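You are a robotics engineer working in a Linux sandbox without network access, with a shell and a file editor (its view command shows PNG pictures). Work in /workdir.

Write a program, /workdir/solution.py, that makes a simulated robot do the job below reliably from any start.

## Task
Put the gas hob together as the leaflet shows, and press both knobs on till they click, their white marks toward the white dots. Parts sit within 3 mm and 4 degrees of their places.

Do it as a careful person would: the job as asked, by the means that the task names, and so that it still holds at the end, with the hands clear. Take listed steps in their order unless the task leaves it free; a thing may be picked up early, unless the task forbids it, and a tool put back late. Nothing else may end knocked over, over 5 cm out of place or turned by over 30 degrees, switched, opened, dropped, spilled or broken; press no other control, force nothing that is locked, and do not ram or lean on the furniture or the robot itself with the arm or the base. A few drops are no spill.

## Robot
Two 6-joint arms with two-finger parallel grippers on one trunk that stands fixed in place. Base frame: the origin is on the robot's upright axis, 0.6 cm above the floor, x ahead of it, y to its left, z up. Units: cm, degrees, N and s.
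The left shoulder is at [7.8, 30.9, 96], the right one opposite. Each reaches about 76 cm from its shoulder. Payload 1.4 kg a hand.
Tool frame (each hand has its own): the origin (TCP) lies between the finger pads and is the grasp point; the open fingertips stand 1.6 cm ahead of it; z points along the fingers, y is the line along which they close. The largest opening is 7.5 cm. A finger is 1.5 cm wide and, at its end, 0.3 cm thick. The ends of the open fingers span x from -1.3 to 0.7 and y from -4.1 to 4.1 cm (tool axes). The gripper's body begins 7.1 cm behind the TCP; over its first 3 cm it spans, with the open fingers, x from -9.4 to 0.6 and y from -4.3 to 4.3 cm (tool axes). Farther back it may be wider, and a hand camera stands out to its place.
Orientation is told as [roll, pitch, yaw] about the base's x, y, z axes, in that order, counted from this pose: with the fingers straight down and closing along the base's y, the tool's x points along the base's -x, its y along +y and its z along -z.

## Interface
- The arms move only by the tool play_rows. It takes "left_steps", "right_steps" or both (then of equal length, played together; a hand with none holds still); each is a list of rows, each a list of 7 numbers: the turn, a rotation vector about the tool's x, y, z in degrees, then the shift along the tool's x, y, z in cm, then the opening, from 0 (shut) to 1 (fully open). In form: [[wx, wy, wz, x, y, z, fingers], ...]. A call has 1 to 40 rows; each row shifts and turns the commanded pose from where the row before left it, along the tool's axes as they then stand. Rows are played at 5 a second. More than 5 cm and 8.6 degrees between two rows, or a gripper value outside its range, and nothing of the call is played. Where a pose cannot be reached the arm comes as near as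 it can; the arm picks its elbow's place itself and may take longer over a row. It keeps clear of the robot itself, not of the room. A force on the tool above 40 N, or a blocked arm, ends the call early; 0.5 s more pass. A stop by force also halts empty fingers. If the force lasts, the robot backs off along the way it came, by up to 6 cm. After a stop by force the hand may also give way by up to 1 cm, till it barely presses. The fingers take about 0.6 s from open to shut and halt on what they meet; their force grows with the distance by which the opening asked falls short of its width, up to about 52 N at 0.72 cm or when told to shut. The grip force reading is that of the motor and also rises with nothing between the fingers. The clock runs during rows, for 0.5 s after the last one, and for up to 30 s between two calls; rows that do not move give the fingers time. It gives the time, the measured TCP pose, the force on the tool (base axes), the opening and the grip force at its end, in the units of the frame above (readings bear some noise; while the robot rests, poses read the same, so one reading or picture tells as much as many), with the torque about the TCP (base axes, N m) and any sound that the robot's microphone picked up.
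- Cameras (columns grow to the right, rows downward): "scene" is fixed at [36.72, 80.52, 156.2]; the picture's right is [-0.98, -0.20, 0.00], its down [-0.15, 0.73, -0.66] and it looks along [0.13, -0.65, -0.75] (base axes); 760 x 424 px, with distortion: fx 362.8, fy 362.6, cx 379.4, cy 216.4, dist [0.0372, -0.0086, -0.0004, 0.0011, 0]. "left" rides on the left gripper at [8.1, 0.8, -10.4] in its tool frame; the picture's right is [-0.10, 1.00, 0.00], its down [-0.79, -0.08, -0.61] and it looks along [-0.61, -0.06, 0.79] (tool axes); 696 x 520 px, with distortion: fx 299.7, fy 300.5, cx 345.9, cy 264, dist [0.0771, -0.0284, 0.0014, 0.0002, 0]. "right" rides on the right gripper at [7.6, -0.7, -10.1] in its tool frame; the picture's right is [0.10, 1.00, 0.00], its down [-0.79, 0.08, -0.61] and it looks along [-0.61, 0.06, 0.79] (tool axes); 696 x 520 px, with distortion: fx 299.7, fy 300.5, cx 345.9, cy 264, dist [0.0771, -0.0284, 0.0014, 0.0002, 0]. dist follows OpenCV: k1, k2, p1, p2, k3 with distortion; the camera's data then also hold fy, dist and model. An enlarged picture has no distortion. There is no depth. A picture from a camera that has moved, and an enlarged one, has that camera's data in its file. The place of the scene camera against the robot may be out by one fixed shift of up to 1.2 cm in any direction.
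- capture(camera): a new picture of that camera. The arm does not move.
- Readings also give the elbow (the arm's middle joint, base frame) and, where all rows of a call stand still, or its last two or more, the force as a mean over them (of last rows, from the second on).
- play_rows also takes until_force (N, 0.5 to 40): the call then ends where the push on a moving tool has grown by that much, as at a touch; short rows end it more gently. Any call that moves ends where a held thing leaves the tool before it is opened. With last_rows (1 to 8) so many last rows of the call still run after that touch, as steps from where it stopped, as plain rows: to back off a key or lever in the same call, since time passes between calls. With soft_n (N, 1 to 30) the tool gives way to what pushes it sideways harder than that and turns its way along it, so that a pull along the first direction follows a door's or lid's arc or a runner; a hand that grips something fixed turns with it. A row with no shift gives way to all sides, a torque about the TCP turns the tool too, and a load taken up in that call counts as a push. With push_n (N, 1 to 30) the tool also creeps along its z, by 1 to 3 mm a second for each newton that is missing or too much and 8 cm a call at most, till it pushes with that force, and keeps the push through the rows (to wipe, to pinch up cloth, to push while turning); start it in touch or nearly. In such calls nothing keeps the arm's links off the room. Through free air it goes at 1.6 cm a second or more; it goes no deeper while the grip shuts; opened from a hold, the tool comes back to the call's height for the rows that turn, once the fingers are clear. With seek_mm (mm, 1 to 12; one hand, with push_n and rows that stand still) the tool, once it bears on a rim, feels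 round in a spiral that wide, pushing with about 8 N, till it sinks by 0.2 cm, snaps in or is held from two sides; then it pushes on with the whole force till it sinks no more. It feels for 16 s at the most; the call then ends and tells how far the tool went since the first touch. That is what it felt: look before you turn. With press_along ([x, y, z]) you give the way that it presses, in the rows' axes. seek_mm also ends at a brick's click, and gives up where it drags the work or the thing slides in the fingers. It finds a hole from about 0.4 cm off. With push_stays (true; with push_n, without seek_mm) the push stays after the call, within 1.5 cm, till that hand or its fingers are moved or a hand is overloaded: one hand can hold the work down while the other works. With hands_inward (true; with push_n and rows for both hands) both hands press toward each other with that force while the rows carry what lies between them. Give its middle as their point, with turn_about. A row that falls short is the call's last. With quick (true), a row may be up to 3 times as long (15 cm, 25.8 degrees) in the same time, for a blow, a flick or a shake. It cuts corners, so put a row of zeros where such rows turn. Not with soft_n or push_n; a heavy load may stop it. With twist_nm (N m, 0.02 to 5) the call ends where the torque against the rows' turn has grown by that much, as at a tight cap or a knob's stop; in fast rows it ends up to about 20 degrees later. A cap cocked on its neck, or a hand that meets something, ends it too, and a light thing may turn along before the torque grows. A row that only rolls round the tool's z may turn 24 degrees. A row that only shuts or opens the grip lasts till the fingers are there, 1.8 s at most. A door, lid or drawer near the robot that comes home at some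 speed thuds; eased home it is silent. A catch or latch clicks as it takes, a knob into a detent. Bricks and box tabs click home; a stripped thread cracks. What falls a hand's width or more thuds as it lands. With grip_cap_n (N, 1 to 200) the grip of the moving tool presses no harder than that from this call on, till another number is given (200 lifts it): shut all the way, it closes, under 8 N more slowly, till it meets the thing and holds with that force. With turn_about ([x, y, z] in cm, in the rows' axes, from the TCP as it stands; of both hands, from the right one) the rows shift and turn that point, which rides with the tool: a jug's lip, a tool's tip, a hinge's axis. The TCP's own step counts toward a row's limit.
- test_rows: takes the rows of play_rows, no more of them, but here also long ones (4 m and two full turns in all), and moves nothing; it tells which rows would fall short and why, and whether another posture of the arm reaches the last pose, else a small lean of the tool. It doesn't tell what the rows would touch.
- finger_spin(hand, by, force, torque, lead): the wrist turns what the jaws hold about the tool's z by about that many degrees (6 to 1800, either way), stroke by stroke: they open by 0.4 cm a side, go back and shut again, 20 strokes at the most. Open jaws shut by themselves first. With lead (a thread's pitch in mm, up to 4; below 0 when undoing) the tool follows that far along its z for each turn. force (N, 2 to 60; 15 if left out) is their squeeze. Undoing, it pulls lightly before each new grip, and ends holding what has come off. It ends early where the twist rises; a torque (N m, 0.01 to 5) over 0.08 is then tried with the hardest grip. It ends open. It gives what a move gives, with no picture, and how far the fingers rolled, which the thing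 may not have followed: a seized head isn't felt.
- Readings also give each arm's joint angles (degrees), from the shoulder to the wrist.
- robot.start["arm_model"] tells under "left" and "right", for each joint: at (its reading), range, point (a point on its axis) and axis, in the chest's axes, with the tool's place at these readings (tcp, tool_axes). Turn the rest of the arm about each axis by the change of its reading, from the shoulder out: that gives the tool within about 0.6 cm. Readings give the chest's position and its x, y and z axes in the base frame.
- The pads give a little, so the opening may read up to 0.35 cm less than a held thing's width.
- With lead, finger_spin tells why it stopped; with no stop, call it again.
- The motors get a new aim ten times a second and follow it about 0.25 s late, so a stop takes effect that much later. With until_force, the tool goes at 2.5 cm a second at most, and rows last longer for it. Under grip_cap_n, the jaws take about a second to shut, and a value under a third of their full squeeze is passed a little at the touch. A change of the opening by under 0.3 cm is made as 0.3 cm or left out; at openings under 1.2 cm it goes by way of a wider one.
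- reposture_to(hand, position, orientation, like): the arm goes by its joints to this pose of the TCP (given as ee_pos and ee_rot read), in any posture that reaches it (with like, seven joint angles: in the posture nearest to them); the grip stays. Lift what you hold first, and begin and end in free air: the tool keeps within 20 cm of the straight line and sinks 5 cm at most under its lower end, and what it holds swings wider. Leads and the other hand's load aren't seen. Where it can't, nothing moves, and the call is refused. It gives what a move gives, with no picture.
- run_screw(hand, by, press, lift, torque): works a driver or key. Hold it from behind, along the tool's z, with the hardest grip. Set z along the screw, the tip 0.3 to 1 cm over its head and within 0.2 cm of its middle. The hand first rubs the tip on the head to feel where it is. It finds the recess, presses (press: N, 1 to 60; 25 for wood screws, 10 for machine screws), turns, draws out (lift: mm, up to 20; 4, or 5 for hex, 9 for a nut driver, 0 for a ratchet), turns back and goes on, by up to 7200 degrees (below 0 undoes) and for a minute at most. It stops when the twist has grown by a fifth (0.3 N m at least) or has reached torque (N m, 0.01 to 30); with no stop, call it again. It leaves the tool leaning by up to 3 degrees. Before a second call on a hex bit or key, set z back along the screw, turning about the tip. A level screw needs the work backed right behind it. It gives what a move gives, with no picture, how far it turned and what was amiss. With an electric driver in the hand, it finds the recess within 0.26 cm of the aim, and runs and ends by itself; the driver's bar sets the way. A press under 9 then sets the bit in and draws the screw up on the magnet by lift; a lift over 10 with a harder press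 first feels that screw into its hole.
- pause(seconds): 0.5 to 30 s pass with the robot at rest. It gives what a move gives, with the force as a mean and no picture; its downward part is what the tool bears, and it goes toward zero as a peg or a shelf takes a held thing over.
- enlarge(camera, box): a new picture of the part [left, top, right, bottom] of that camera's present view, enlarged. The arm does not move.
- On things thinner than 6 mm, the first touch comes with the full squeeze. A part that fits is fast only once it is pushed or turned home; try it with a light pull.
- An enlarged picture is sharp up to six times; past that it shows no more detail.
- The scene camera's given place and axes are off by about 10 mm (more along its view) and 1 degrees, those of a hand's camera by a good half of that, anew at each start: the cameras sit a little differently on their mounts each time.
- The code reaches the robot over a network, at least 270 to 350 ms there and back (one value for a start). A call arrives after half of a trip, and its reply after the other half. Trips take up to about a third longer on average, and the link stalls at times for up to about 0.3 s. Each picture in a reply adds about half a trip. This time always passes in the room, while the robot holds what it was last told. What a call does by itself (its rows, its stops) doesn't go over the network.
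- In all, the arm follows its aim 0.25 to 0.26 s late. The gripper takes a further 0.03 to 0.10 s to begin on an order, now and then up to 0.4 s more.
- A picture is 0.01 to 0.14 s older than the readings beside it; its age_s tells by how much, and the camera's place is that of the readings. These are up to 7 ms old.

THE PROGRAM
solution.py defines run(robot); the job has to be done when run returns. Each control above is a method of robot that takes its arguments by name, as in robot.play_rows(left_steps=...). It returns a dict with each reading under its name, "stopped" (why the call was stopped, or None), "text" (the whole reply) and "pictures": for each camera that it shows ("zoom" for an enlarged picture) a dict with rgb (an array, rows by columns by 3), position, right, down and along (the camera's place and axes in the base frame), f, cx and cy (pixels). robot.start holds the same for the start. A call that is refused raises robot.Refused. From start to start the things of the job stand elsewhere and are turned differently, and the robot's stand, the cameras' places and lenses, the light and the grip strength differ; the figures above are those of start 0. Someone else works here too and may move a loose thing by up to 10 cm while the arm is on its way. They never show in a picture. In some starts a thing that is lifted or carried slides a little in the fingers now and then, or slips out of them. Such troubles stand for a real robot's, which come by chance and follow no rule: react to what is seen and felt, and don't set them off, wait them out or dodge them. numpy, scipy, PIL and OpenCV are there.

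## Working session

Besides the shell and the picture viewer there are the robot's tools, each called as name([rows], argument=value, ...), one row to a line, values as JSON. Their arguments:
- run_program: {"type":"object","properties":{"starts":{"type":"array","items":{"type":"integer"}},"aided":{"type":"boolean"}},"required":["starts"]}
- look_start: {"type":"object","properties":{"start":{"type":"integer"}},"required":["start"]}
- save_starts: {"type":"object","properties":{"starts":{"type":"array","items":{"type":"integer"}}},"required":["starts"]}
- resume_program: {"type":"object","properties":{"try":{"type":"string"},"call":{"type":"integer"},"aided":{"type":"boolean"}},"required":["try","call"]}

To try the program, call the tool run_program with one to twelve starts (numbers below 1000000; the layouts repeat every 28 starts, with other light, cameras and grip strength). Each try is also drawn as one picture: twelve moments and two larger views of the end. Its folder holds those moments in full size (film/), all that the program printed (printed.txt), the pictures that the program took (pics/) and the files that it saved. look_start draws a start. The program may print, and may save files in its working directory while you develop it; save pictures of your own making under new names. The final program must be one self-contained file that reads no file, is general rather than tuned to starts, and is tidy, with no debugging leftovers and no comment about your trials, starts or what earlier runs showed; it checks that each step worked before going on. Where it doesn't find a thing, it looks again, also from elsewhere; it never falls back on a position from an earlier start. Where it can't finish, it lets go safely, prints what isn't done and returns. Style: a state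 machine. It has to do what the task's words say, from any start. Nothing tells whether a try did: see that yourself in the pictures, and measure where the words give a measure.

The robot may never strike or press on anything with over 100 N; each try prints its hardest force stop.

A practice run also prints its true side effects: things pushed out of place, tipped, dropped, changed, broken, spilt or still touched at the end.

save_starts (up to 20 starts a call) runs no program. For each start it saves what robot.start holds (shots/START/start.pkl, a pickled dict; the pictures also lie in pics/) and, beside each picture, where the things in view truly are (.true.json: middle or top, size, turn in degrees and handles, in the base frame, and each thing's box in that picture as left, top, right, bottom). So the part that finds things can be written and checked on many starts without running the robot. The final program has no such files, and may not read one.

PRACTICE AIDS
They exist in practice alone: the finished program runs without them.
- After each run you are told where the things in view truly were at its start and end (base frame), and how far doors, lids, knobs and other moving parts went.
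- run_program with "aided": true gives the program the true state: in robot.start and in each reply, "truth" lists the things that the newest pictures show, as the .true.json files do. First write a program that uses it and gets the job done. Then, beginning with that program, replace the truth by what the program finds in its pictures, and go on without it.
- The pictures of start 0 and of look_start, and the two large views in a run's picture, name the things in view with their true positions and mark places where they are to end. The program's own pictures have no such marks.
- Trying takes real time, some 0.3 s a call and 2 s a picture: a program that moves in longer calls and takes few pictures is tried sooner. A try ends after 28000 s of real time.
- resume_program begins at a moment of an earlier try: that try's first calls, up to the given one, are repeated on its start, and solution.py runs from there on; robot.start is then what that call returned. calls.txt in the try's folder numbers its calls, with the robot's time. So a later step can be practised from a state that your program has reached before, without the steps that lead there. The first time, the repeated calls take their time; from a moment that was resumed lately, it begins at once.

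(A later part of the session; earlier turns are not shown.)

```bash
cd /workdir && ls -la . src dev runs && cat src/1_base.py src/2_shapes.py
```

```text
.:
total 76
drwxr-xr-x  9 agent agent  4096 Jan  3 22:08 .
drwxr-xr-x 22 root  root   4096 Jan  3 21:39 ..
drwxr-xr-x  2 agent agent  4096 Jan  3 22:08 dev
drwxr-xr-x  2 agent agent  4096 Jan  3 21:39 pics
drwxr-xr-x 13 agent agent  4096 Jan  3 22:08 runs
drwxr-xr-x 30 agent agent  4096 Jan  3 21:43 shots
-rw-r--r--  1 agent agent 37377 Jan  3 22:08 solution.py
drwxr-xr-x  2 agent agent  4096 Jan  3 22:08 src
drwxr-xr-x  3 agent agent  4096 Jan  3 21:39 start0
drwxr-xr-x  2 agent agent  4096 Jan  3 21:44 view

dev:
total 191408
drwxr-xr-x 2 agent agent      4096 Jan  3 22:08 .
drwxr-xr-x 9 agent agent      4096 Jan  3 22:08 ..
-rw-r--r-- 1 agent agent       546 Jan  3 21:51 c1.py
-rw-r--r-- 1 agent agent       912 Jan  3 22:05 c10.py
-rw-r--r-- 1 agent agent      2238 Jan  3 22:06 c11.py
-rw-r--r-- 1 agent agent       989 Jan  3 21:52 c2.py
-rw-r--r-- 1 agent agent 195856048 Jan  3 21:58 c3.pkl
-rw-r--r-- 1 agent agent       727 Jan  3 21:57 c3.py
-rw-r--r-- 1 agent agent       371 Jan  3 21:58 c4.py
-rw-r--r-- 1 agent agent       320 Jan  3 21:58 c5.py
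-rw-r--r-- 1 agent agent      1781 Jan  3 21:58 c6.py
-rw-r--r-- 1 agent agent      2229 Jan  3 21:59 c7.py
-rw-r--r-- 1 agent agent      1228 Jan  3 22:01 c8.py
-rw-r--r-- 1 agent agent       425 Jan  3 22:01 c9.py
-rw-r--r-- 1 agent agent      8773 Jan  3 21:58 cal.py
-rw-r--r-- 1 agent agent       929 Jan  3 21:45 e1.py
-rw-r--r-- 1 agent agent      1348 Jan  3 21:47 e2.py
-rw-r--r-- 1 agent agent      1584 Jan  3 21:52 e3.py
-rw-r--r-- 1 agent agent       498 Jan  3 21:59 e4.py
-rw-r--r-- 1 agent agent       578 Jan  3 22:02 e5.py
-rw-r--r-- 1 agent agent      2910 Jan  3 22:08 e6.py
-rw-r--r-- 1 agent agent      1761 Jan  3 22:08 hook.py
-rw-r--r-- 1 agent agent      4285 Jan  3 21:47 lib0.py
-rw-r--r-- 1 agent agent       604 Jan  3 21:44 mont.py
-rw-r--r-- 1 agent agent      1306 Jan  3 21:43 survey.py
-rw-r--r-- 1 agent agent       971 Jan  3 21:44 survey2.py
-rw-r--r-- 1 agent agent       991 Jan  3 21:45 survey3.py
-rw-r--r-- 1 agent agent       562 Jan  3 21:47 t1.py
-rw-r--r-- 1 agent agent       994 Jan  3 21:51 t2.py
-rw-r--r-- 1 agent agent       713 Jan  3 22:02 t3.py
-rw-r--r-- 1 agent agent       658 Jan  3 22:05 t4.py
-rw-r--r-- 1 agent agent       816 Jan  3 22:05 t5.py

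runs:
total 52
drwxr-xr-x 13 agent agent 4096 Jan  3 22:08 .
drwxr-xr-x  9 agent agent 4096 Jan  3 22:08 ..
drwxr-xr-x  3 agent agent 4096 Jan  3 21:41 002_start1
drwxr-xr-x  4 agent agent 4096 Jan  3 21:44 004_start1
drwxr-xr-x  4 agent agent 4096 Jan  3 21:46 005_start1
drwxr-xr-x  4 agent agent 4096 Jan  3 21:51 006_start1
drwxr-xr-x  4 agent agent 4096 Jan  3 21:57 007_start2
drwxr-xr-x  4 agent agent 4096 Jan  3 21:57 007_start7
drwxr-xr-x  4 agent agent 4096 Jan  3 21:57 007_start8
drwxr-xr-x  4 agent agent 4096 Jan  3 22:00 008_start7
drwxr-xr-x  4 agent agent 4096 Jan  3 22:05 009_start2
drwxr-xr-x  4 agent agent 4096 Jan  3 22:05 009_start7
drwxr-xr-x  4 agent agent 4096 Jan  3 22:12 010_start19

src:
total 52
drwxr-xr-x 2 agent agent  4096 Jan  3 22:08 .
drwxr-xr-x 9 agent agent  4096 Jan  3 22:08 ..
-rw-r--r-- 1 agent agent  5944 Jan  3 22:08 1_base.py
-rw-r--r-- 1 agent agent  1013 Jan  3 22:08 2_shapes.py
-rw-r--r-- 1 agent agent  8340 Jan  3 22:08 3_vision.py
-rw-r--r-- 1 agent agent 14680 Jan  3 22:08 4_arm.py
-rw-r--r-- 1 agent agent  2729 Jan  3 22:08 5_world.py
"""Assemble a two-burner gas hob with a two-armed robot.

Everything is located by fitting edge models to the hand cameras' pictures.
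The hob doubles as the calibration target that tells where each hand truly is.
Lengths are in cm, angles in degrees, forces in N; poses are 4x4 matrices.
"""
import itertools
from dataclasses import dataclass, field

import cv2
import numpy as np
from scipy.spatial.transform import Rotation

UP = np.array([0.0, 0.0, 1.0])


# ---------------------------------------------------------------- geometry

def turn(vector):
    """Rotation matrix (or a stack of them) for a rotation vector."""
    return Rotation.from_rotvec(np.asarray(vector, float), degrees=True).as_matrix()


def turn_vector(matrix):
    return Rotation.from_matrix(matrix).as_rotvec(degrees=True)


def pose(position=(0, 0, 0), rotation=None):
    position = np.asarray(position, float)
    rotation = np.eye(3) if rotation is None else rotation
    result = np.zeros(np.broadcast_shapes(position.shape[:-1], rotation.shape[:-2]) + (4, 4))
    result[..., :3, :3], result[..., :3, 3], result[..., 3, 3] = rotation, position, 1
    return result


def level(position, yaw=0.0):
    return pose(position, turn(yaw * UP))


def inverse(frame):
    return np.linalg.inv(frame)


def apply(frame, points):
    return np.asarray(points, float) @ frame[:3, :3].T + frame[:3, 3]


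def raised(frame, height):
    return pose(height * UP) @ frame


def twisted(frame, twist, pivot):
    """The frame turned about the pivot by twist[:3] and shifted by twist[3:]."""
    rotation = turn(twist[:3])
    return pose(pivot + twist[3:] - rotation @ pivot, rotation) @ frame


def twist_between(start, end, pivot):
    step = end @ inverse(start)
    return np.r_[turn_vector(step[:3, :3]), apply(step, pivot) - pivot]


def yaw_of(frame):
    return np.degrees(np.arctan2(frame[1, 0] - frame[0, 1], frame[0, 0] + frame[1, 1]))


def tilt_of(frame):
    return np.degrees(np.arccos(np.clip(frame[2, 2], -1, 1)))


def wrapped(angle, period=360.0):
    return (angle + period / 2) % period - period / 2


def unit(vectors):
    return vectors / (np.linalg.norm(vectors, axis=-1, keepdims=True) + 1e-12)


def attitude(yaw, lean=0.0, roll=0.0):
    """Tool axes: fingers down, then rolled, leant ahead about the closing line, and yawed."""
    angles = np.stack(np.broadcast_arrays(roll, np.negative(lean), yaw), -1)
    return Rotation.from_euler("xyz", angles, degrees=True).as_matrix() @ np.diag([-1.0, 1.0, -1.0])


def spread(tilt, yaw, across, height):
    """Covariance of a twist, from its standard deviations."""
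    return np.diag(np.square([tilt, tilt, yaw, across, across, height]) + 1e-10)


class Tube:
    """An upright hollow cylinder; a negative inner radius makes it solid."""

    def __init__(self, inner, outer, bottom, top, middle=(0, 0)):
        self.inner, self.outer, self.bottom, self.top = inner, outer, bottom, top
        self.middle = np.array(middle, float)

    def distance(self, points):
        radius = np.linalg.norm(points[..., :2] - self.middle, axis=-1)
        beside = np.maximum(self.inner - radius, radius - self.outer)
        above = np.maximum(self.bottom - points[..., 2], points[..., 2] - self.top)
        return np.hypot(np.maximum(beside, 0), np.maximum(above, 0)) + np.minimum(np.maximum(beside, above), 0)

    def hides(self, points, eye, grow):
        ray = eye - points
        ends = (np.array([[self.bottom - grow], [self.top + grow]]) - points[:, 2]) / (ray[:, 2] + 1e-9)
        first, last = np.clip(np.sort(ends, axis=0), 0, 1)
        flat, way = points[:, :2] - self.middle, ray[:, :2]
        closest = np.clip(-(flat * way).sum(1) / ((way * way).sum(1) + 1e-9), first, last)
        radii = [np.linalg.norm(flat + t[:, None] * way, axis=1) for t in (first, last, closest)]
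        return (last > first) & (radii[2] < self.outer + grow) & (np.maximum(*radii[:2]) > self.inner - grow)


class Block:
    """A box between two corners, given in a frame of its own."""

    def __init__(self, low, high, frame=None):
        self.low, self.high = np.array(low, float), np.array(high, float)
        self.frame = np.eye(4) if frame is None else frame
        self.into = inverse(self.frame)

    def distance(self, points):
        local = apply(self.into, points)
        outside = np.maximum(self.low - local, local - self.high)
        return np.linalg.norm(np.maximum(outside, 0), axis=-1) + np.minimum(outside.max(-1), 0)

    def hides(self, points, eye, grow):
        local = apply(self.into, points)
        ray = apply(self.into, eye) - local + 1e-9
        ends = np.sort([(self.low - grow - local) / ray, (self.high + grow - local) / ray], axis=0)
        return np.maximum(ends[0].max(1), 0) < np.minimum(ends[1].min(1), 1)


def circle(radius, height, middle=(0, 0)):
    """Edge samples: rows of a point and the step to the next one."""
    count = int(np.clip(radius * 60, 24, 240))
    angle = np.arange(count) * 2 * np.pi / count
    cos, sin, step = np.cos(angle), np.sin(angle), 2 * np.pi * radius / count
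    return np.c_[middle[0] + radius * cos, middle[1] + radius * sin, np.full(count, height),
                 -step * sin, step * cos, np.zeros(count)]


def lines(corners, closed=False, step=0.1):
    """Edge samples along a chain of straight lines."""
    corners = np.array(corners, float)
    samples = []
    for start, end in zip(corners, np.roll(corners, -1, 0) if closed else corners[1:]):
        count = max(1, int(np.linalg.norm(end - start) / step))
        stride = (end - start) / count
        samples.append(np.c_[start + np.outer(np.arange(count) + 0.5, stride), np.tile(stride, (count, 1))])
    return np.vstack(samples)


def rectangle(x_from, x_to, half_width, height, step=0.1):
    return lines([(x_from, -half_width, height), (x_to, -half_width, height),
                  (x_to, half_width, height), (x_from, half_width, height)], True, step)


class Shape:
    """Edges to recognise a thing by, and the solids that it fills."""

    def __init__(self, edges, solids):
        self.edges, self.solids = np.vstack(edges), solids


HOB_HEIGHT = 6.2
SEATS = {"left": (3.2, 11.0), "right": (3.2, -11.0)}
STEMS = {"left": (-9.8, 4.5), "right": (-9.8, -4.5)}


def hob_shape():
    """The origin is the middle of the top; x points from the knobs to the burners."""
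    edges = [rectangle(-13.4, 13.4, 21.9, -0.02, 0.2)]
    solids = [Block((-13.5, -22, -HOB_HEIGHT), (13.5, 22, 0))]
    for seat, stem in zip(SEATS.values(), STEMS.values()):
        profile = [(2.4, 0), (2.4, 1.4), (2.2, 1.6), (1.71, 1.6), (1.51, 1.4), (0.27, 0.13)]
        edges += [circle(radius, height, seat) for radius, height in profile]
        edges += [circle(0.18, 1.28, stem), circle(0.3, 0, stem), circle(0.45, 0, (stem[0] + 2.8, stem[1]))]
        solids += [Tube(1.5, 2.4, 0, 1.4, seat), Tube(1.7, 2.2, 0, 1.6, seat), Tube(-1, 0.3, 0, 1.2, stem)]
    return Shape(edges, solids)
```

```bash
cd /workdir && cat src/3_vision.py
```

```text
# ---------------------------------------------------------------- pictures

@dataclass
class Fit:
    pose: np.ndarray
    score: float
    covariance: np.ndarray
    samples: int


class Picture:
    """An undistorted picture with its camera's pose and its edges, sorted by direction."""

    DIRECTIONS = 12

    def __init__(self, shot):
        self.focal = np.array([shot["f"], shot.get("fy", shot["f"])], float)
        self.centre = np.array([shot["cx"], shot["cy"]], float)
        axes = np.column_stack([shot["right"], shot["down"], shot["along"]])
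        self.camera = pose(shot["position"], Rotation.from_matrix(axes).as_matrix())
        self.rgb = np.ascontiguousarray(shot["rgb"], np.uint8)
        self.size = np.array(self.rgb.shape[1::-1])
        self.usable = np.ones(self.rgb.shape[:2], np.uint8)
        if shot.get("dist") is not None:
            self._undistort(np.array(shot["dist"], float))
        self.usable = cv2.erode(self.usable, np.ones((9, 9)), borderValue=0)
        self._find_edges()

    def _undistort(self, distortion):
        matrix = np.array([[self.focal[0], 0, self.centre[0]], [0, self.focal[1], self.centre[1]], [0, 0, 1]])
        maps = cv2.initUndistortRectifyMap(matrix, distortion, None, matrix, self.size.tolist(), cv2.CV_32F)
        self.rgb = cv2.remap(self.rgb, *maps, cv2.INTER_CUBIC, borderMode=cv2.BORDER_REPLICATE)
        self.usable = cv2.remap(self.usable, *maps, cv2.INTER_NEAREST)

    def _find_edges(self):
        smooth = cv2.GaussianBlur(20 * np.sqrt(self.rgb.astype(np.float32) + 20), (0, 0), 1.1)
        dx, dy = cv2.Sobel(smooth, -1, 1, 0) / 8, cv2.Sobel(smooth, -1, 0, 1) / 8
        xx, xy, yy = (dx * dx).sum(2), (dx * dy).sum(2), (dy * dy).sum(2)
        angle = 0.5 * np.arctan2(2 * xy, xx - yy)
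        slope = np.sqrt((xx + yy + np.hypot(xx - yy, 2 * xy)) / 2)
        row, column = np.indices(slope.shape, np.float32)
        cos, sin = np.cos(angle), np.sin(angle)
        ahead = cv2.remap(slope, column + cos, row + sin, cv2.INTER_CUBIC)
        behind = cv2.remap(slope, column - cos, row - sin, cv2.INTER_CUBIC)
        grain = max(np.percentile(slope[self.usable > 0], 30), 0.2)
        crest = (slope >= ahead) & (slope > behind) & (slope > 2.6 * grain) & (self.usable > 0)
        shift = 0.5 * (behind - ahead)[crest] / ((behind - 2 * slope + ahead)[crest] - 1e-9)
        self.normals = np.c_[cos[crest], sin[crest]]
        self.edges = np.c_[column[crest], row[crest]] + shift[:, None] * self.normals
        self.weights = np.minimum(slope[crest] / (6 * grain), 1)
        numbers = np.cumsum(crest).reshape(crest.shape) - 1
        self.nearest = np.zeros((self.DIRECTIONS,) + crest.shape, np.int32)
        for index in range(self.DIRECTIONS):
            chosen = crest & (np.abs(np.sin(angle - index * np.pi / self.DIRECTIONS)) < 0.29)
            if chosen.any():
                _, labels = cv2.distanceTransformWithLabels((~chosen).astype(np.uint8), cv2.DIST_L2, 3,
                                                            labelType=cv2.DIST_LABEL_PIXEL)
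                self.nearest[index] = numbers[chosen][labels - 1]

    def project(self, points):
        local = apply(inverse(self.camera), points)
        return local[..., :2] / np.maximum(local[..., 2:], 1e-3) * self.focal + self.centre

    def on_plane(self, pixels, height):
        """Where the pixels' rays meet a level plane; far away for rays that miss it."""
        rays = np.c_[(pixels - self.centre) / self.focal, np.ones(len(pixels))] @ self.camera[:3, :3].T
        return self.camera[:3, 3] + rays * ((height - self.camera[2, 3]) / np.minimum(rays[:, 2:], -1e-3))

    def index(self, pixels):
        whole = np.clip(np.rint(pixels), 0, self.size - 1).astype(int)
        return whole[..., 1], whole[..., 0]

    def blank(self, corners):
        """Leave out what lies behind a convex body."""
        outline = cv2.convexHull(np.clip(self.project(corners), -9000, 9000).astype(np.int32))
        cv2.fillConvexPoly(self.usable, outline, 0)
        cv2.polylines(self.usable, [outline], True, 0, int(self.focal[0] / 100) + 3)

    def shows(self, points, bodies):
        """Which points are in view; bodies are (shape, pose, margin) that may hide them."""
        seen = self.usable[self.index(self.project(points))] > 0
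        for shape, frame, margin in bodies:
            into = inverse(frame)
            local, eye = apply(into, points), apply(into, self.camera[:3, 3])
            for solid in shape.solids:
                seen[seen] = ~solid.hides(local[seen], eye, margin)
        return seen

    def outline(self, shape, frame, others, limit=450):
        """The shape's visible edge samples, evenly spaced in the picture."""
        points = apply(frame, shape.edges[:, :3])
        bodies = [(shape, frame, -0.04)] + [(thing.shape, thing.pose, 0.1) for thing in others]
        edges = shape.edges[self.shows(points, bodies)]
        ends = self.project(apply(frame, [edges[:, :3], edges[:, :3] + edges[:, 3:]]))
        run = np.cumsum(np.r_[0, np.linalg.norm(ends[1] - ends[0], axis=1)])
        return edges[np.diff(run // max(3.0, run[-1] / limit)) > 0]

    def fit(self, shape, guess, doubt, others=(), pivot=None, starts=60):
        """Fit a shape's edges near a guessed pose; doubt is the covariance of its twist about the pivot."""
        pivot = guess[:3, 3] if pivot is None else pivot
        root = np.linalg.cholesky(doubt)
        random = np.random.default_rng(0)
        best, scatter, result = np.zeros(6), np.eye(6), Fit(guess, 0.0, doubt, 0)
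        for reach in (12, 4, 3):
            edges = self.outline(shape, result.pose, others)
            if len(edges) < 12 or len(self.edges) < 12:
                return Fit(guess, 0.0, doubt, 0)
            trials = best + random.normal(size=(starts, 6)) @ scatter.T * np.linspace(0, 1.8, starts)[:, None]
            best, score, left = self._descend(edges, guess, pivot, root, trials, reach)
            result = Fit(twisted(guess, root @ best, pivot), score, root @ left @ root.T, len(edges))
            scatter = np.linalg.cholesky(inverse(inverse(left) / 300 + np.eye(6)))
            starts = min(starts, 40)
        return result

    def _descend(self, edges, guess, pivot, root, trials, reach):
        """Pull many trial twists onto the nearest picture edges and return the best."""
        axes = self.camera[:3, :3]
        arms, ways = apply(guess, edges[:, :3]) - pivot, edges[:, 3:] @ guess[:3, :3].T
        for width in np.r_[np.geomspace(reach, 1.0, 8), 1.0, 1.0]:
            twists = trials @ root.T
            rotations = turn(twists[:, :3]).transpose(0, 2, 1)
            lever = arms @ rotations
            local = (lever + (pivot + twists[:, 3:] - self.camera[:3, 3])[:, None]) @ axes
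            way = ways @ (rotations @ axes)
            depth = np.maximum(local[..., 2:], 1.0)
            flat = local[..., :2] / depth
            along = unit(way[..., :2] - flat * way[..., 2:])
            normal = along[..., ::-1] * [-1, 1]
            direction = np.rint(np.arctan2(normal[..., 1], normal[..., 0]) * self.DIRECTIONS / np.pi).astype(int)
            pixels = flat * self.focal + self.centre
            found = self.nearest[(direction % self.DIRECTIONS,) + self.index(pixels)]
            gap = self.edges[found] - pixels
            miss = (gap * normal).sum(2)
            slide = np.maximum(np.abs((gap * along).sum(2)) - 1, 0)
            closeness = 1 / (1 + (miss ** 2 + slide ** 2) / width ** 2)
            support = self.weights[found] * closeness
            pull = normal * self.focal
            pull = np.concatenate([pull, -(pull * flat).sum(2, keepdims=True)], 2) / depth @ axes.T
            jacobian = np.concatenate([np.radians(np.cross(lever, pull)), pull], 2) @ root
            weighted = jacobian * (0.3 * support * closeness / width ** 2)[..., None]
            stiffness = weighted.transpose(0, 2, 1) @ jacobian + np.eye(6)
            order = np.argsort((trials ** 2).sum(1) - support.sum(1))
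            order = order[:max(8, len(order) // 2)] if width < 2.2 else order
            step = np.linalg.solve(stiffness, ((weighted * miss[..., None]).sum(1) - trials)[..., None])
            trials = (trials + step[..., 0])[order]
        return trials[0], support[order[0]].mean(), inverse(stiffness[order[0]])
```

```bash
cd /workdir && cat src/4_arm.py src/5_world.py
```

```text
# ---------------------------------------------------------------- arms

class Trouble(Exception):
    """A step did not work out."""


FULL_OPENING = 7.5
FINGERTIP = np.array([0.05, 0.0, 1.6])


def finger_outline(opening):
    """The fingers' silhouette, as the hand's own camera sees it, in the tool frame."""
    front = [(0.62, 0.29, 1.4), (0.63, 0.43, 0.6), (0.65, 0.62, -0.6), (0.67, 1.04, -2.0), (0.7, 2.1, -4.6)]
    back = [(0.55, 0.15, 1.57), (0.55, 0, 1.57), (-0.45, 0, 1.59), (-1.93, 0.03, 0.17), (-4.06, 0.2, -1.96)]
    chains = [(np.array(chain) + [0, opening / 2, 0]) * [1, side, 1] for chain in (front, back) for side in (1, -1)]
    return Shape([lines(chain, step=0.05) for chain in chains], [])


def gripper_pieces(opening):
    """Corner points of the convex pieces of the gripper, in the tool frame."""
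    sections = [(1.6, -0.45, 0.25), (-0.6, -2.7, 0.62), (-4.7, -7.4, 2.15), (-6.6, -9.0, 2.9)]
    pieces = [np.array(list(itertools.product((-9.4, 0.3), (-4.5, 4.5), (-6.0, -9.5))))]
    for side, upper in itertools.product((1, -1), range(1, len(sections))):
        pieces.append(np.array([(x, side * (opening / 2 + y), z) for z, back, thick in sections[upper - 1:upper + 1]
                                for x in (back, 0.68) for y in (0, thick)]))
    return pieces


class Arm:
    """One arm: its kinematics with their errors, its camera, and motion that allows for joint friction."""

    JOINTS = [0, 1, 3, 4, 5, 6]
    LIMIT_MARGIN = np.array([[8, -8], [8, -8], [26, -8], [6, -6], [8, -8], [6, -6]])
    STIFFNESS = np.array([80.0, 80.0, 80.0, 10.0, 10.0, 10.0])  # N m per radian
    FRICTION = np.array([0.65, 1.35, 0.8, 0.6, 0.75, 0.75])  # degrees of command that move nothing
    PULSE_GAIN = np.array([0.8, 0.8, 0.7, 0.6, 0.58, 0.67])
    PULSE_SCATTER = np.array([0.09, 0.14, 0.22, 0.13, 0.07, 0.08])
    # Joint zeros, sag of three joints, twist of the arm's foot, twist of the tool.
    ERROR_SPREAD = np.r_[0.7, 1, 1, 3, 3, 2, 0.6, 0.6, 1, 0.4, 0.4, 0.1, 1, 1, 1, 0.4, 0.4, 0.4, 0.1, 0.1, 0.1]

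    def __init__(self, robot, side):
        self.robot, self.side = robot, side
        start, model = robot.start, robot.start["arm_model"][side]
        chest = pose(start["chest position"], Rotation.from_matrix(np.array(start["chest axes"]).T).as_matrix())
        self.zero = np.array(model["at"])[self.JOINTS]
        self.limits = np.array(model["range"])[self.JOINTS] + self.LIMIT_MARGIN
        self.pivots = apply(chest, np.array(model["point"])[self.JOINTS])
        self.axes = unit(np.array(model["axis"])[self.JOINTS]) @ chest[:3, :3].T
        self.flange = chest @ pose(model["tcp"], Rotation.from_matrix(np.array(model["tool_axes"]).T).as_matrix())
        self.errors = np.zeros(len(self.ERROR_SPREAD))
        self.play = np.eye(4)
        self.load = 0.0
        self.grip = 1.0
        self.joints = self.zero
        self._read(start)
        self.command = self.joints.copy()
        self.breakaway = np.array([self.FRICTION, self.FRICTION])
        self.mount = inverse(self.chain(self.joints)[0]) @ Picture(start["pictures"][side]).camera

    # kinematics

    def chain(self, joints):
        """The tool's pose by the motors' readings, and each joint's pivot and axis."""
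        angles = np.asarray(joints, float) - self.zero
        rotations = turn((angles[..., None] * self.axes).reshape(-1, 3)).reshape(angles.shape + (3, 3))
        links = pose(self.pivots - (rotations @ self.pivots[..., None])[..., 0], rotations)
        for index in range(1, 6):
            links[..., index, :, :] = links[..., index - 1, :, :] @ links[..., index, :, :]
        pivots = (links[..., :3, :3] @ self.pivots[..., None])[..., 0] + links[..., :3, 3]
        return links[..., 5, :, :] @ self.flange, pivots, (links[..., :3, :3] @ self.axes[..., None])[..., 0]

    def true_chain(self, joints, errors=None):
        errors = self.errors if errors is None else errors
        slopes = np.sin(np.radians(np.cumsum(joints[..., 1:4], -1) - [0, 14, 0]))
        bent = joints + errors[:6]
        bent[..., 1:4] += slopes @ np.array([[1, 0, 0], [0.7, 1, 0], [0.2, 0.3, 1]]) * errors[6:9]
        tool, pivots, axes = self.chain(bent)
        foot = twisted(np.eye(4), errors[9:15], self.pivots[0])
        return foot @ tool @ twisted(np.eye(4), errors[15:], FINGERTIP), apply(foot, pivots), axes

    @property
    def tool(self):
        """Where the tool truly is."""
        return self.true_chain(self.joints)[0] @ self.play

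    @staticmethod
    def jacobian(pivots, axes, point):
        """The twist about a point for one degree of each joint, as columns."""
        return np.concatenate([axes, np.radians(np.cross(axes, point[..., None, :] - pivots))], -1).swapaxes(-1, -2)

    def bearing(self, point):
        away = np.asarray(point)[..., :2] - self.pivots[0, :2]
        return np.degrees(np.arctan2(away[..., 1], away[..., 0]))

    def solve(self, goals, seed=None):
        """Joint angles for true tool poses, and by how much each falls short; position comes first."""
        goals = goals @ inverse(self.play)
        if seed is None:
            heading = self.bearing(goals[..., :3, 3])
            yaw = np.degrees(np.arctan2(-goals[..., 0, 1], goals[..., 1, 1]))
            seed = np.zeros(goals.shape[:-2] + (6,)) + [0, 35, 85, 45, 90, 0]
            seed[..., 0] = heading * np.sign(self.axes[0, 2])
            seed[..., 5] = -wrapped(yaw - heading) * np.sign(self.axes[5] @ self.flange[:3, 2])
        joints = np.clip(seed, *self.limits.T)
        weights = np.array([0.1, 0.1, 0.1, 1, 1, 1])
        for _ in range(14):
            tool, pivots, axes = self.true_chain(joints)
            rotation = goals[..., :3, :3] @ tool[..., :3, :3].swapaxes(-1, -2)
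            miss = np.concatenate([turn_vector(rotation), goals[..., :3, 3] - tool[..., :3, 3]], -1) * weights
            columns = (self.jacobian(pivots, axes, tool[..., :3, 3]) * weights[:, None]).swapaxes(-1, -2)
            for _ in range(2):
                step = np.linalg.solve(columns @ columns.swapaxes(-1, -2) + 1e-4 * np.eye(6), columns @ miss[..., None])
                step = step[..., 0]
                stuck = np.where(step > 0, joints >= self.limits[:, 1], joints <= self.limits[:, 0])
                columns = columns * ~stuck[..., None]
            joints = np.clip(joints + step / np.maximum(np.abs(step).max(-1, keepdims=True) / 25, 1), *self.limits.T)
        return joints, np.linalg.norm(miss, axis=-1)

    def offset_for(self, joints, force):
        """How far the command has to lead the joints for the tool to exert a force."""
        tool, pivots, axes = self.chain(joints)
        torque = np.cross(axes, tool[..., None, :3, 3] - pivots) @ force / 100
        return np.degrees(torque / self.STIFFNESS)

    # talking to the robot

    def _read(self, reply):
        """Take the joint angles from a reply, sharpened by its finer reading of the tool's pose."""
        joints = np.array(reply[f"{self.side}_joint angles"], float)[self.JOINTS]
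        roll, pitch, yaw = reply[f"{self.side}_ee_rot"]
        read = pose(reply[f"{self.side}_ee_pos"], attitude(yaw, -pitch, roll))
        tool, pivots, axes = self.chain(joints)
        weights = np.array([1, 1, 1, 4, 4, 4])
        jacobian = self.jacobian(pivots, axes, tool[:3, 3]) * weights[:, None]
        miss = twist_between(tool, read, tool[:3, 3]) * weights
        self.joints = joints + np.linalg.solve(jacobian.T @ jacobian + np.eye(6), jacobian.T @ miss)
        self.opening = float(reply[f"{self.side}_gripper_width"])
        self.force = np.array(reply[f"{self.side}_contact_force"], float)
        self.reply = reply

    def _rows(self, commands):
        rows, now = [], self.chain(self.command)[0]
        for goal in self.chain(np.array(commands))[0]:
            rotation, shift = turn_vector(now[:3, :3].T @ goal[:3, :3]), goal[:3, 3] - now[:3, 3]
            count = int(max(np.linalg.norm(rotation) / 8.4, np.linalg.norm(shift) / 4.8)) + 1
            for index in range(count):
                axes = now[:3, :3] @ turn(rotation * index / count)
                rows.append(np.r_[rotation / count, shift @ axes / count, self.grip].tolist())
            now = goal
        return rows

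    def send(self, commands):
        """Play commanded joint angles, one set a row."""
        rows = self._rows(commands)
        for first in range(0, len(rows), 40):
            self._read(self.robot.play_rows(**{f"{self.side}_steps": rows[first:first + 40]}))
            if self.reply["stopped"]:
                reason = self.reply["stopped"]
                self.regain_command()
                raise Trouble(f"the {self.side} arm stopped: {reason}")
        self.command = np.array(commands[-1])

    def regain_command(self):
        """After an early stop the commanded pose is unknown: set it to where the arm stands."""
        self.command = self.joints.copy()
        try:
            self._read(self.robot.reposture_to(hand=self.side, position=self.reply[f"{self.side}_ee_pos"],
                                               orientation=self.reply[f"{self.side}_ee_rot"],
                                               like=self.reply[f"{self.side}_joint angles"]))
        except self.robot.Refused:
            pass

    def look(self, around=None):
        """A picture from the hand's camera; enlarged to the given points if there are any."""
        if around is None:
            shot = self.robot.capture(camera=self.side)["pictures"][self.side]
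        else:
            shot = self.robot.enlarge(camera=self.side, box=self._box(around))["pictures"]["zoom"]
        picture = Picture(shot)
        picture.camera = self.tool @ self.mount
        return picture

    def view(self, around=None):
        """As look, with the gripper blanked out."""
        picture = self.look(around)
        for piece in gripper_pieces(self.opening):
            picture.blank(apply(self.tool, piece))
        return picture

    def _box(self, points):
        lens = self.robot.start["pictures"][self.side]
        size = np.array(np.shape(lens["rgb"])[1::-1])
        local = apply(inverse(self.tool @ self.mount), points)
        pixels = np.clip(local[:, :2] / np.maximum(local[:, 2:], 1) * lens["f"] + [lens["cx"], lens["cy"]], 0, size)
        half = size * np.clip(((np.ptp(pixels, axis=0) + 40) / size).max(), 0.33, 0.9) / 2
        middle = np.clip((pixels.min(0) + pixels.max(0)) / 2, half, size - half)
        return [int(value) for value in np.r_[middle - half, middle + half]]

    # motion

    def held_up(self, joints):
        return joints + self.offset_for(joints, self.load * UP)

    def set_opening(self, opening):
        self.grip = float(np.clip(opening / FULL_OPENING, 0, 1))
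        self.send([self.command] * 3)

    def route(self, goals, start=None):
        """Closely spaced joint angles that take the tool along straight lines through the goals."""
        path = [self.joints if start is None else start]
        for goal in goals:
            ends = np.array([path[-1], self.solve(goal)[0]])
            places = self.true_chain(ends)[0][:, :3, 3]
            count = int(max(np.linalg.norm(places[1] - places[0]), np.abs(ends[1] - ends[0]).max() / 3)) + 2
            between = np.linspace(*ends, count)[1:]
            tools = self.true_chain(between)[0]
            tools[:, :3, 3] = np.linspace(*places, count)[1:]
            path.extend(self.solve(tools @ self.play, between)[0])

    def follow(self, path, speed=14.0):
        """Glide along a path, the command leading each joint by its friction, and come to rest."""
        places = self.chain(path)[0][:, :3, 3]
        strides = np.maximum(np.linalg.norm(np.diff(places, axis=0), axis=1), np.abs(np.diff(path, axis=0)).max(1) / 2)
        run = np.r_[0, np.cumsum(strides + 1e-6)]
        share = (1 - np.cos(np.linspace(0, np.pi, int(run[-1] / speed * 6) + 4))) / 2
        rows = np.column_stack([np.interp(share * run[-1], run, angles) for angles in path.T])
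        lead, commands = np.zeros(6), []
        for step, row in zip(np.diff(rows, axis=0), self.held_up(rows[1:])):
            lead = np.clip(lead + 4 * step, -self.FRICTION, self.FRICTION)
            commands.append(row + lead)
        self.send(commands + [commands[-1], commands[-1], commands[-1] - lead])

    def move(self, *goals, speed=14.0):
        self.follow(self.route(goals), speed)

    def nudge(self, goal, point, tolerance, tries=8):
        """Step the joints with short pulses till a point of the tool is at its goal.

        The tolerance is (tilt, yaw, across, height); returns the miss in tolerances.
        """
        scale = 1 / np.sqrt(np.diag(spread(*tolerance)))
        for attempt in range(tries + 1):
            pivot = apply(self.tool, point)
            miss = twist_between(self.tool, goal, pivot) * scale
            worst = max(np.hypot(*miss[:2]), abs(miss[2]), np.hypot(*miss[3:5]), abs(miss[5]))
            if worst <= 1 or attempt == tries:
                return worst
            jacobian = self.jacobian(*self.true_chain(self.joints)[1:], pivot) * scale[:, None]
            self._pulse(self._fewest_joints(jacobian, miss))

    def _fewest_joints(self, jacobian, miss):
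        """The joint steps that promise the smallest miss, given that every pulse scatters."""
        chosen = np.array(list(itertools.product((0.0, 1.0), repeat=6)))[1:]
        rows = jacobian.T * chosen[..., None]
        effect = (jacobian ** 2).sum(0)
        steps = np.linalg.solve(rows @ rows.swapaxes(1, 2) + np.diag(0.01 * effect + 1e-6), rows @ miss[:, None])[..., 0]
        steps = np.clip(steps, *(self.limits + [-1.5, 1.5] - self.joints[:, None]).T) * chosen
        cost = ((miss - steps @ jacobian.T) ** 2).sum(1) + (chosen * self.PULSE_SCATTER ** 2 + 0.01 * steps ** 2) @ effect
        best = steps[cost.argmin()]
        return best / max(1.0, np.abs(best).max() / 2.5)

    def _pulse(self, steps):
        before, sense = self.joints, np.sign(steps)
        slot = ((steps > 0).astype(int), np.arange(6))
        rest = self.held_up(before)
        kick = rest + sense * self.breakaway[slot] + steps / self.PULSE_GAIN
        kick = np.clip(kick, *(self.limits + [-3.5, 3.5]).T)
        middle = rest + steps + (self.breakaway[1] - self.breakaway[0]) / 2
        self.send([kick, kick, np.clip(middle, *(self.limits + [-3.5, 3.5]).T)])
        lacking = sense * (before + steps - self.joints) / self.PULSE_GAIN
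        self.breakaway[slot] = np.clip(self.breakaway[slot] + np.clip(0.6 * lacking, -0.4, 0.4),
                                       self.FRICTION - 0.9, self.FRICTION + 1.2)


# ---------------------------------------------------------------- what is where

@dataclass(eq=False)
class Thing:
    name: str
    shape: Shape
    pose: np.ndarray = None


class Calibration:
    """A Kalman filter over the hob's place and both arms' errors, fed by pictures of the hob."""

    PLAY = spread(0.25, 0.2, 0.1, 0.1)

    def __init__(self, hob, arms):
        self.hob, self.arms = hob, arms
        self.state = np.r_[hob.pose[:3, 3], yaw_of(hob.pose), np.concatenate([arm.errors for arm in arms])]
        self.doubt = np.diag(np.r_[2.0, 2.0, 2.0, 4.0, np.tile(Arm.ERROR_SPREAD, len(arms))] ** 2)

    def _errors(self, state, arm):
        return state[4:].reshape(len(self.arms), -1)[self.arms.index(arm)]

    def _hob_in_tool(self, state, arm):
        return inverse(arm.true_chain(arm.joints, self._errors(state, arm))[0]) @ level(state[:3], state[3])

    def sight(self, arm, picture, others=()):
        """Fit the hob in a picture just taken; on success correct the arm's and the picture's pose."""
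        tool = arm.true_chain(arm.joints)[0]
        pivot = tool[:3, 3]
        jacobian = np.column_stack([
            twist_between(self.hob.pose, tool @ self._hob_in_tool(self.state + 0.01 * step, arm), pivot) / 0.01
            for step in np.eye(len(self.state))])
        expected = jacobian @ self.doubt @ jacobian.T + self.PLAY * (1 + arm.load)
        picture.camera = tool @ arm.mount
        fit = picture.fit(self.hob.shape, self.hob.pose, expected, others, pivot, starts=100)
        if fit.score >= 0.4 and fit.samples >= 60:
            gain = self.doubt @ jacobian.T @ inverse(expected)
            self.state = self.state + gain @ twist_between(self.hob.pose, fit.pose, pivot)
            self.doubt = self.doubt + gain @ (fit.covariance - expected) @ gain.T
            self.hob.pose = level(self.state[:3], self.state[3])
            for each in self.arms:
                each.errors = self._errors(self.state, each)
            arm.play = self._hob_in_tool(self.state, arm) @ inverse(fit.pose) @ tool
        picture.camera = arm.tool @ arm.mount
        return fit.score >= 0.4 and fit.samples >= 60


def calibrate_mount(arm):
    """Find where the camera sits on the hand from the outline of the open fingers."""
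    shape, tool = finger_outline(arm.opening), arm.tool
    tips = apply(tool, FINGERTIP)
    for around, doubt in ((None, spread(0.25, 0.25, 0.5, 0.5)),
                          (apply(tool, [(0, -5, 2.5), (0, 5, -3)]), spread(0.15, 0.15, 0.1, 0.1))):
        fit = arm.look(around).fit(shape, tool, doubt, pivot=tips, starts=300)
        if fit.score < 0.5:
            return False
        arm.mount = inverse(fit.pose) @ tool @ arm.mount
    return True
```

```bash
cd /workdir && cat dev/e6.py dev/hook.py
```

```text
def run(robot):
    tr=robot.start['truth']
    t=[t for t in tr if t['name']=='gas hob'][0]
    hob=Thing('hob',hob_shape(),level([*t['centre'][:2],t['foot_top_z'][0]+6.2],t['yaw']+90)@pose([-1,0,0])); H0=hob.pose
    arms=[Arm(robot,s) for s in('left','right')]; cal=Calibration(hob,arms)
    park=lambda a,sg:pose([27,33*sg,100],attitude(0,10))
    for a,sg in zip(arms,(1,-1)): a.move(park(a,sg))
    EXTRA['views']=[]
    for a,sg in zip(arms,(1,-1)):
        for i,(x,y,z,yaw,lean) in enumerate([(-4,8,17,0,0),(0,12,12,50,10),(2,8,10,0,35),(-2,6,12,-50,10),(-9,6,8,0,0)]):
            p=apply(hob.pose,[x,y*sg,z]); a.play=np.eye(4); a.move(pose(p,attitude(a.bearing(p)+yaw*sg,lean)))
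            if i==0: print('mount',calibrate_mount(a),a.mount[:3,3])
            print('sight',cal.sight(a,a.view()),twist_between(np.eye(4),a.play,np.zeros(3)))
        rng=np.random.default_rng(0)
        for i in range(5):
            p=apply(hob.pose,np.array([-3,11*sg,6])+rng.uniform(-1.5,1.5,3)); g=pose(p,attitude(a.bearing(p),15))
            a.move(g); a.nudge(g,FINGERTIP,(1,1,.06,.1)); cal.sight(a,a.view()); print('  after',twist_between(a.tool,g,p))
        if sg==1:
            p=apply(hob.pose,[-3,11,1.8]); g=pose(p,attitude(a.bearing(p),15)); a.set_opening(0); a.move(g); q=a.joints.copy()
            for F in (3,6,9,12,16,20,25,12,0):
                try: a.send([q+a.offset_for(q,-F*UP)]*3)
                except Trouble as e: print(e)
                print('press',F,a.command-a.joints,a.force,a.reply['left_moment'],apply(inverse(hob.pose)@a.tool,FINGERTIP))
                M,P,A=a.chain(a.joints); print('     tq',np.cross(A,M[:3,3]-P)@a.force/100+A@a.reply['left_moment'])
                if F==9: q=a.joints.copy()
            a.move(raised(g,8)); a.set_opening(7.5)
        a.play=np.eye(4); a.move(raised(a.tool,5))
        for t in tr:
            c=apply(hob.pose@inverse(H0),[*t['centre'][:2],t['foot_top_z'][0]])
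            if 'hob' in t['name'] or 'tray' in t['name'] or apply(inverse(hob.pose),c)[1]*sg<0: continue
            big=t['size'][0]>10
            for yaw,lean,dist in ((0,0,19),(30*sg,25,19),(-25*sg,28,21)):
                R=attitude(a.bearing(c)+yaw,lean); d=R@unit(np.array([-.4,0,.92])); cam=c+UP-d*(dist+(6 if big else 0))
                g=pose(cam-R@a.mount[:3,3],R); g[2,3]=max(g[2,3],hob.pose[2,3]+4)
                a.move(g); pic=a.view(c+np.array(list(itertools.product((-.5,.5),(-.5,.5),(0,1))))*t['size'])
                EXTRA['views'].append((t['name'],sg,pic.no,pic.camera,c,t['yaw'],cv2.imencode('.png',pic.usable)[1]))
        a.move(park(a,sg))
        for y,lean in ((38,10),(15,30)):
            p=apply(hob.pose,[-5,y*sg,20]);a.move(pose(p,attitude(a.bearing(p),lean)));pic=a.view();EXTRA['views'].append(('wide',sg,pic.no,pic.camera,None,0,cv2.imencode('.png',pic.usable)[1]))
        a.move(park(a,sg))
    EXTRA['hob']=hob.pose;EXTRA['H0']=H0


# ---- development hooks
import pickle, time, sys
np.set_printoptions(precision=2, suppress=True, linewidth=200)
LOG=[]; SHOTS=[]
_pi=Picture.__init__
def _init(s,shot):
    _pi(s,shot); s.no=len(SHOTS); d=dict(shot); d['rgb']=cv2.imencode('.png',np.asarray(shot['rgb']))[1]; SHOTS.append(d)
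Picture.__init__=_init
_pf=Picture.fit
def _fit(s,shape,guess,doubt,others=(),pivot=None,starts=60):
    t=time.process_time(); r=_pf(s,shape,guess,doubt,others,pivot,starts)
    pv=guess[:3,3] if pivot is None else pivot
    nm=getattr(shape,'name','?')
    print(f'   fit#{len(LOG)} p{s.no} {nm} {sys._getframe(1).f_code.co_name} sc {r.score:.2f} n {r.samples} d {twist_between(guess,r.pose,pv)} {time.process_time()-t:.1f}s')
    e=s.outline(shape,r.pose,others)
    LOG.append(dict(no=s.no,name=nm,camera=s.camera.copy(),guess=guess.copy(),doubt=doubt,pivot=pivot,others=[(getattr(o.shape,'name','?'),o.pose.copy()) for o in others],pose=r.pose,score=r.score,usable=cv2.imencode('.png',s.usable)[1],px=s.project(apply(r.pose,e[:,:3])),by=sys._getframe(1).f_code.co_name,starts=starts))
    return r
Picture.fit=_fit
_nu=Arm.nudge; _pu=Arm._pulse; PULSES=[]
def _pulse(s,steps):
    b=s.joints; br=s.breakaway.copy(); _pu(s,steps); PULSES.append((steps,s.joints-b,br,s.load,b))
def _nudge(s,goal,point,tolerance,tries=8):
    n=len(PULSES); a=twist_between(s.tool,goal,apply(s.tool,point)); r=_nu(s,goal,point,tolerance,tries)
    print(f'   nudge {len(PULSES)-n} {a} -> {twist_between(s.tool,goal,apply(s.tool,point))} {r:.1f} F{s.force} t{s.reply["clock"]}')
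    return r
Arm.nudge=_nudge; Arm._pulse=_pulse
EXTRA={}
_run=run
def run(robot):
    try: _run(robot)
    finally: pickle.dump(dict(log=LOG,shots=SHOTS,pulses=PULSES,extra=EXTRA),open('log.pkl','wb'))
```

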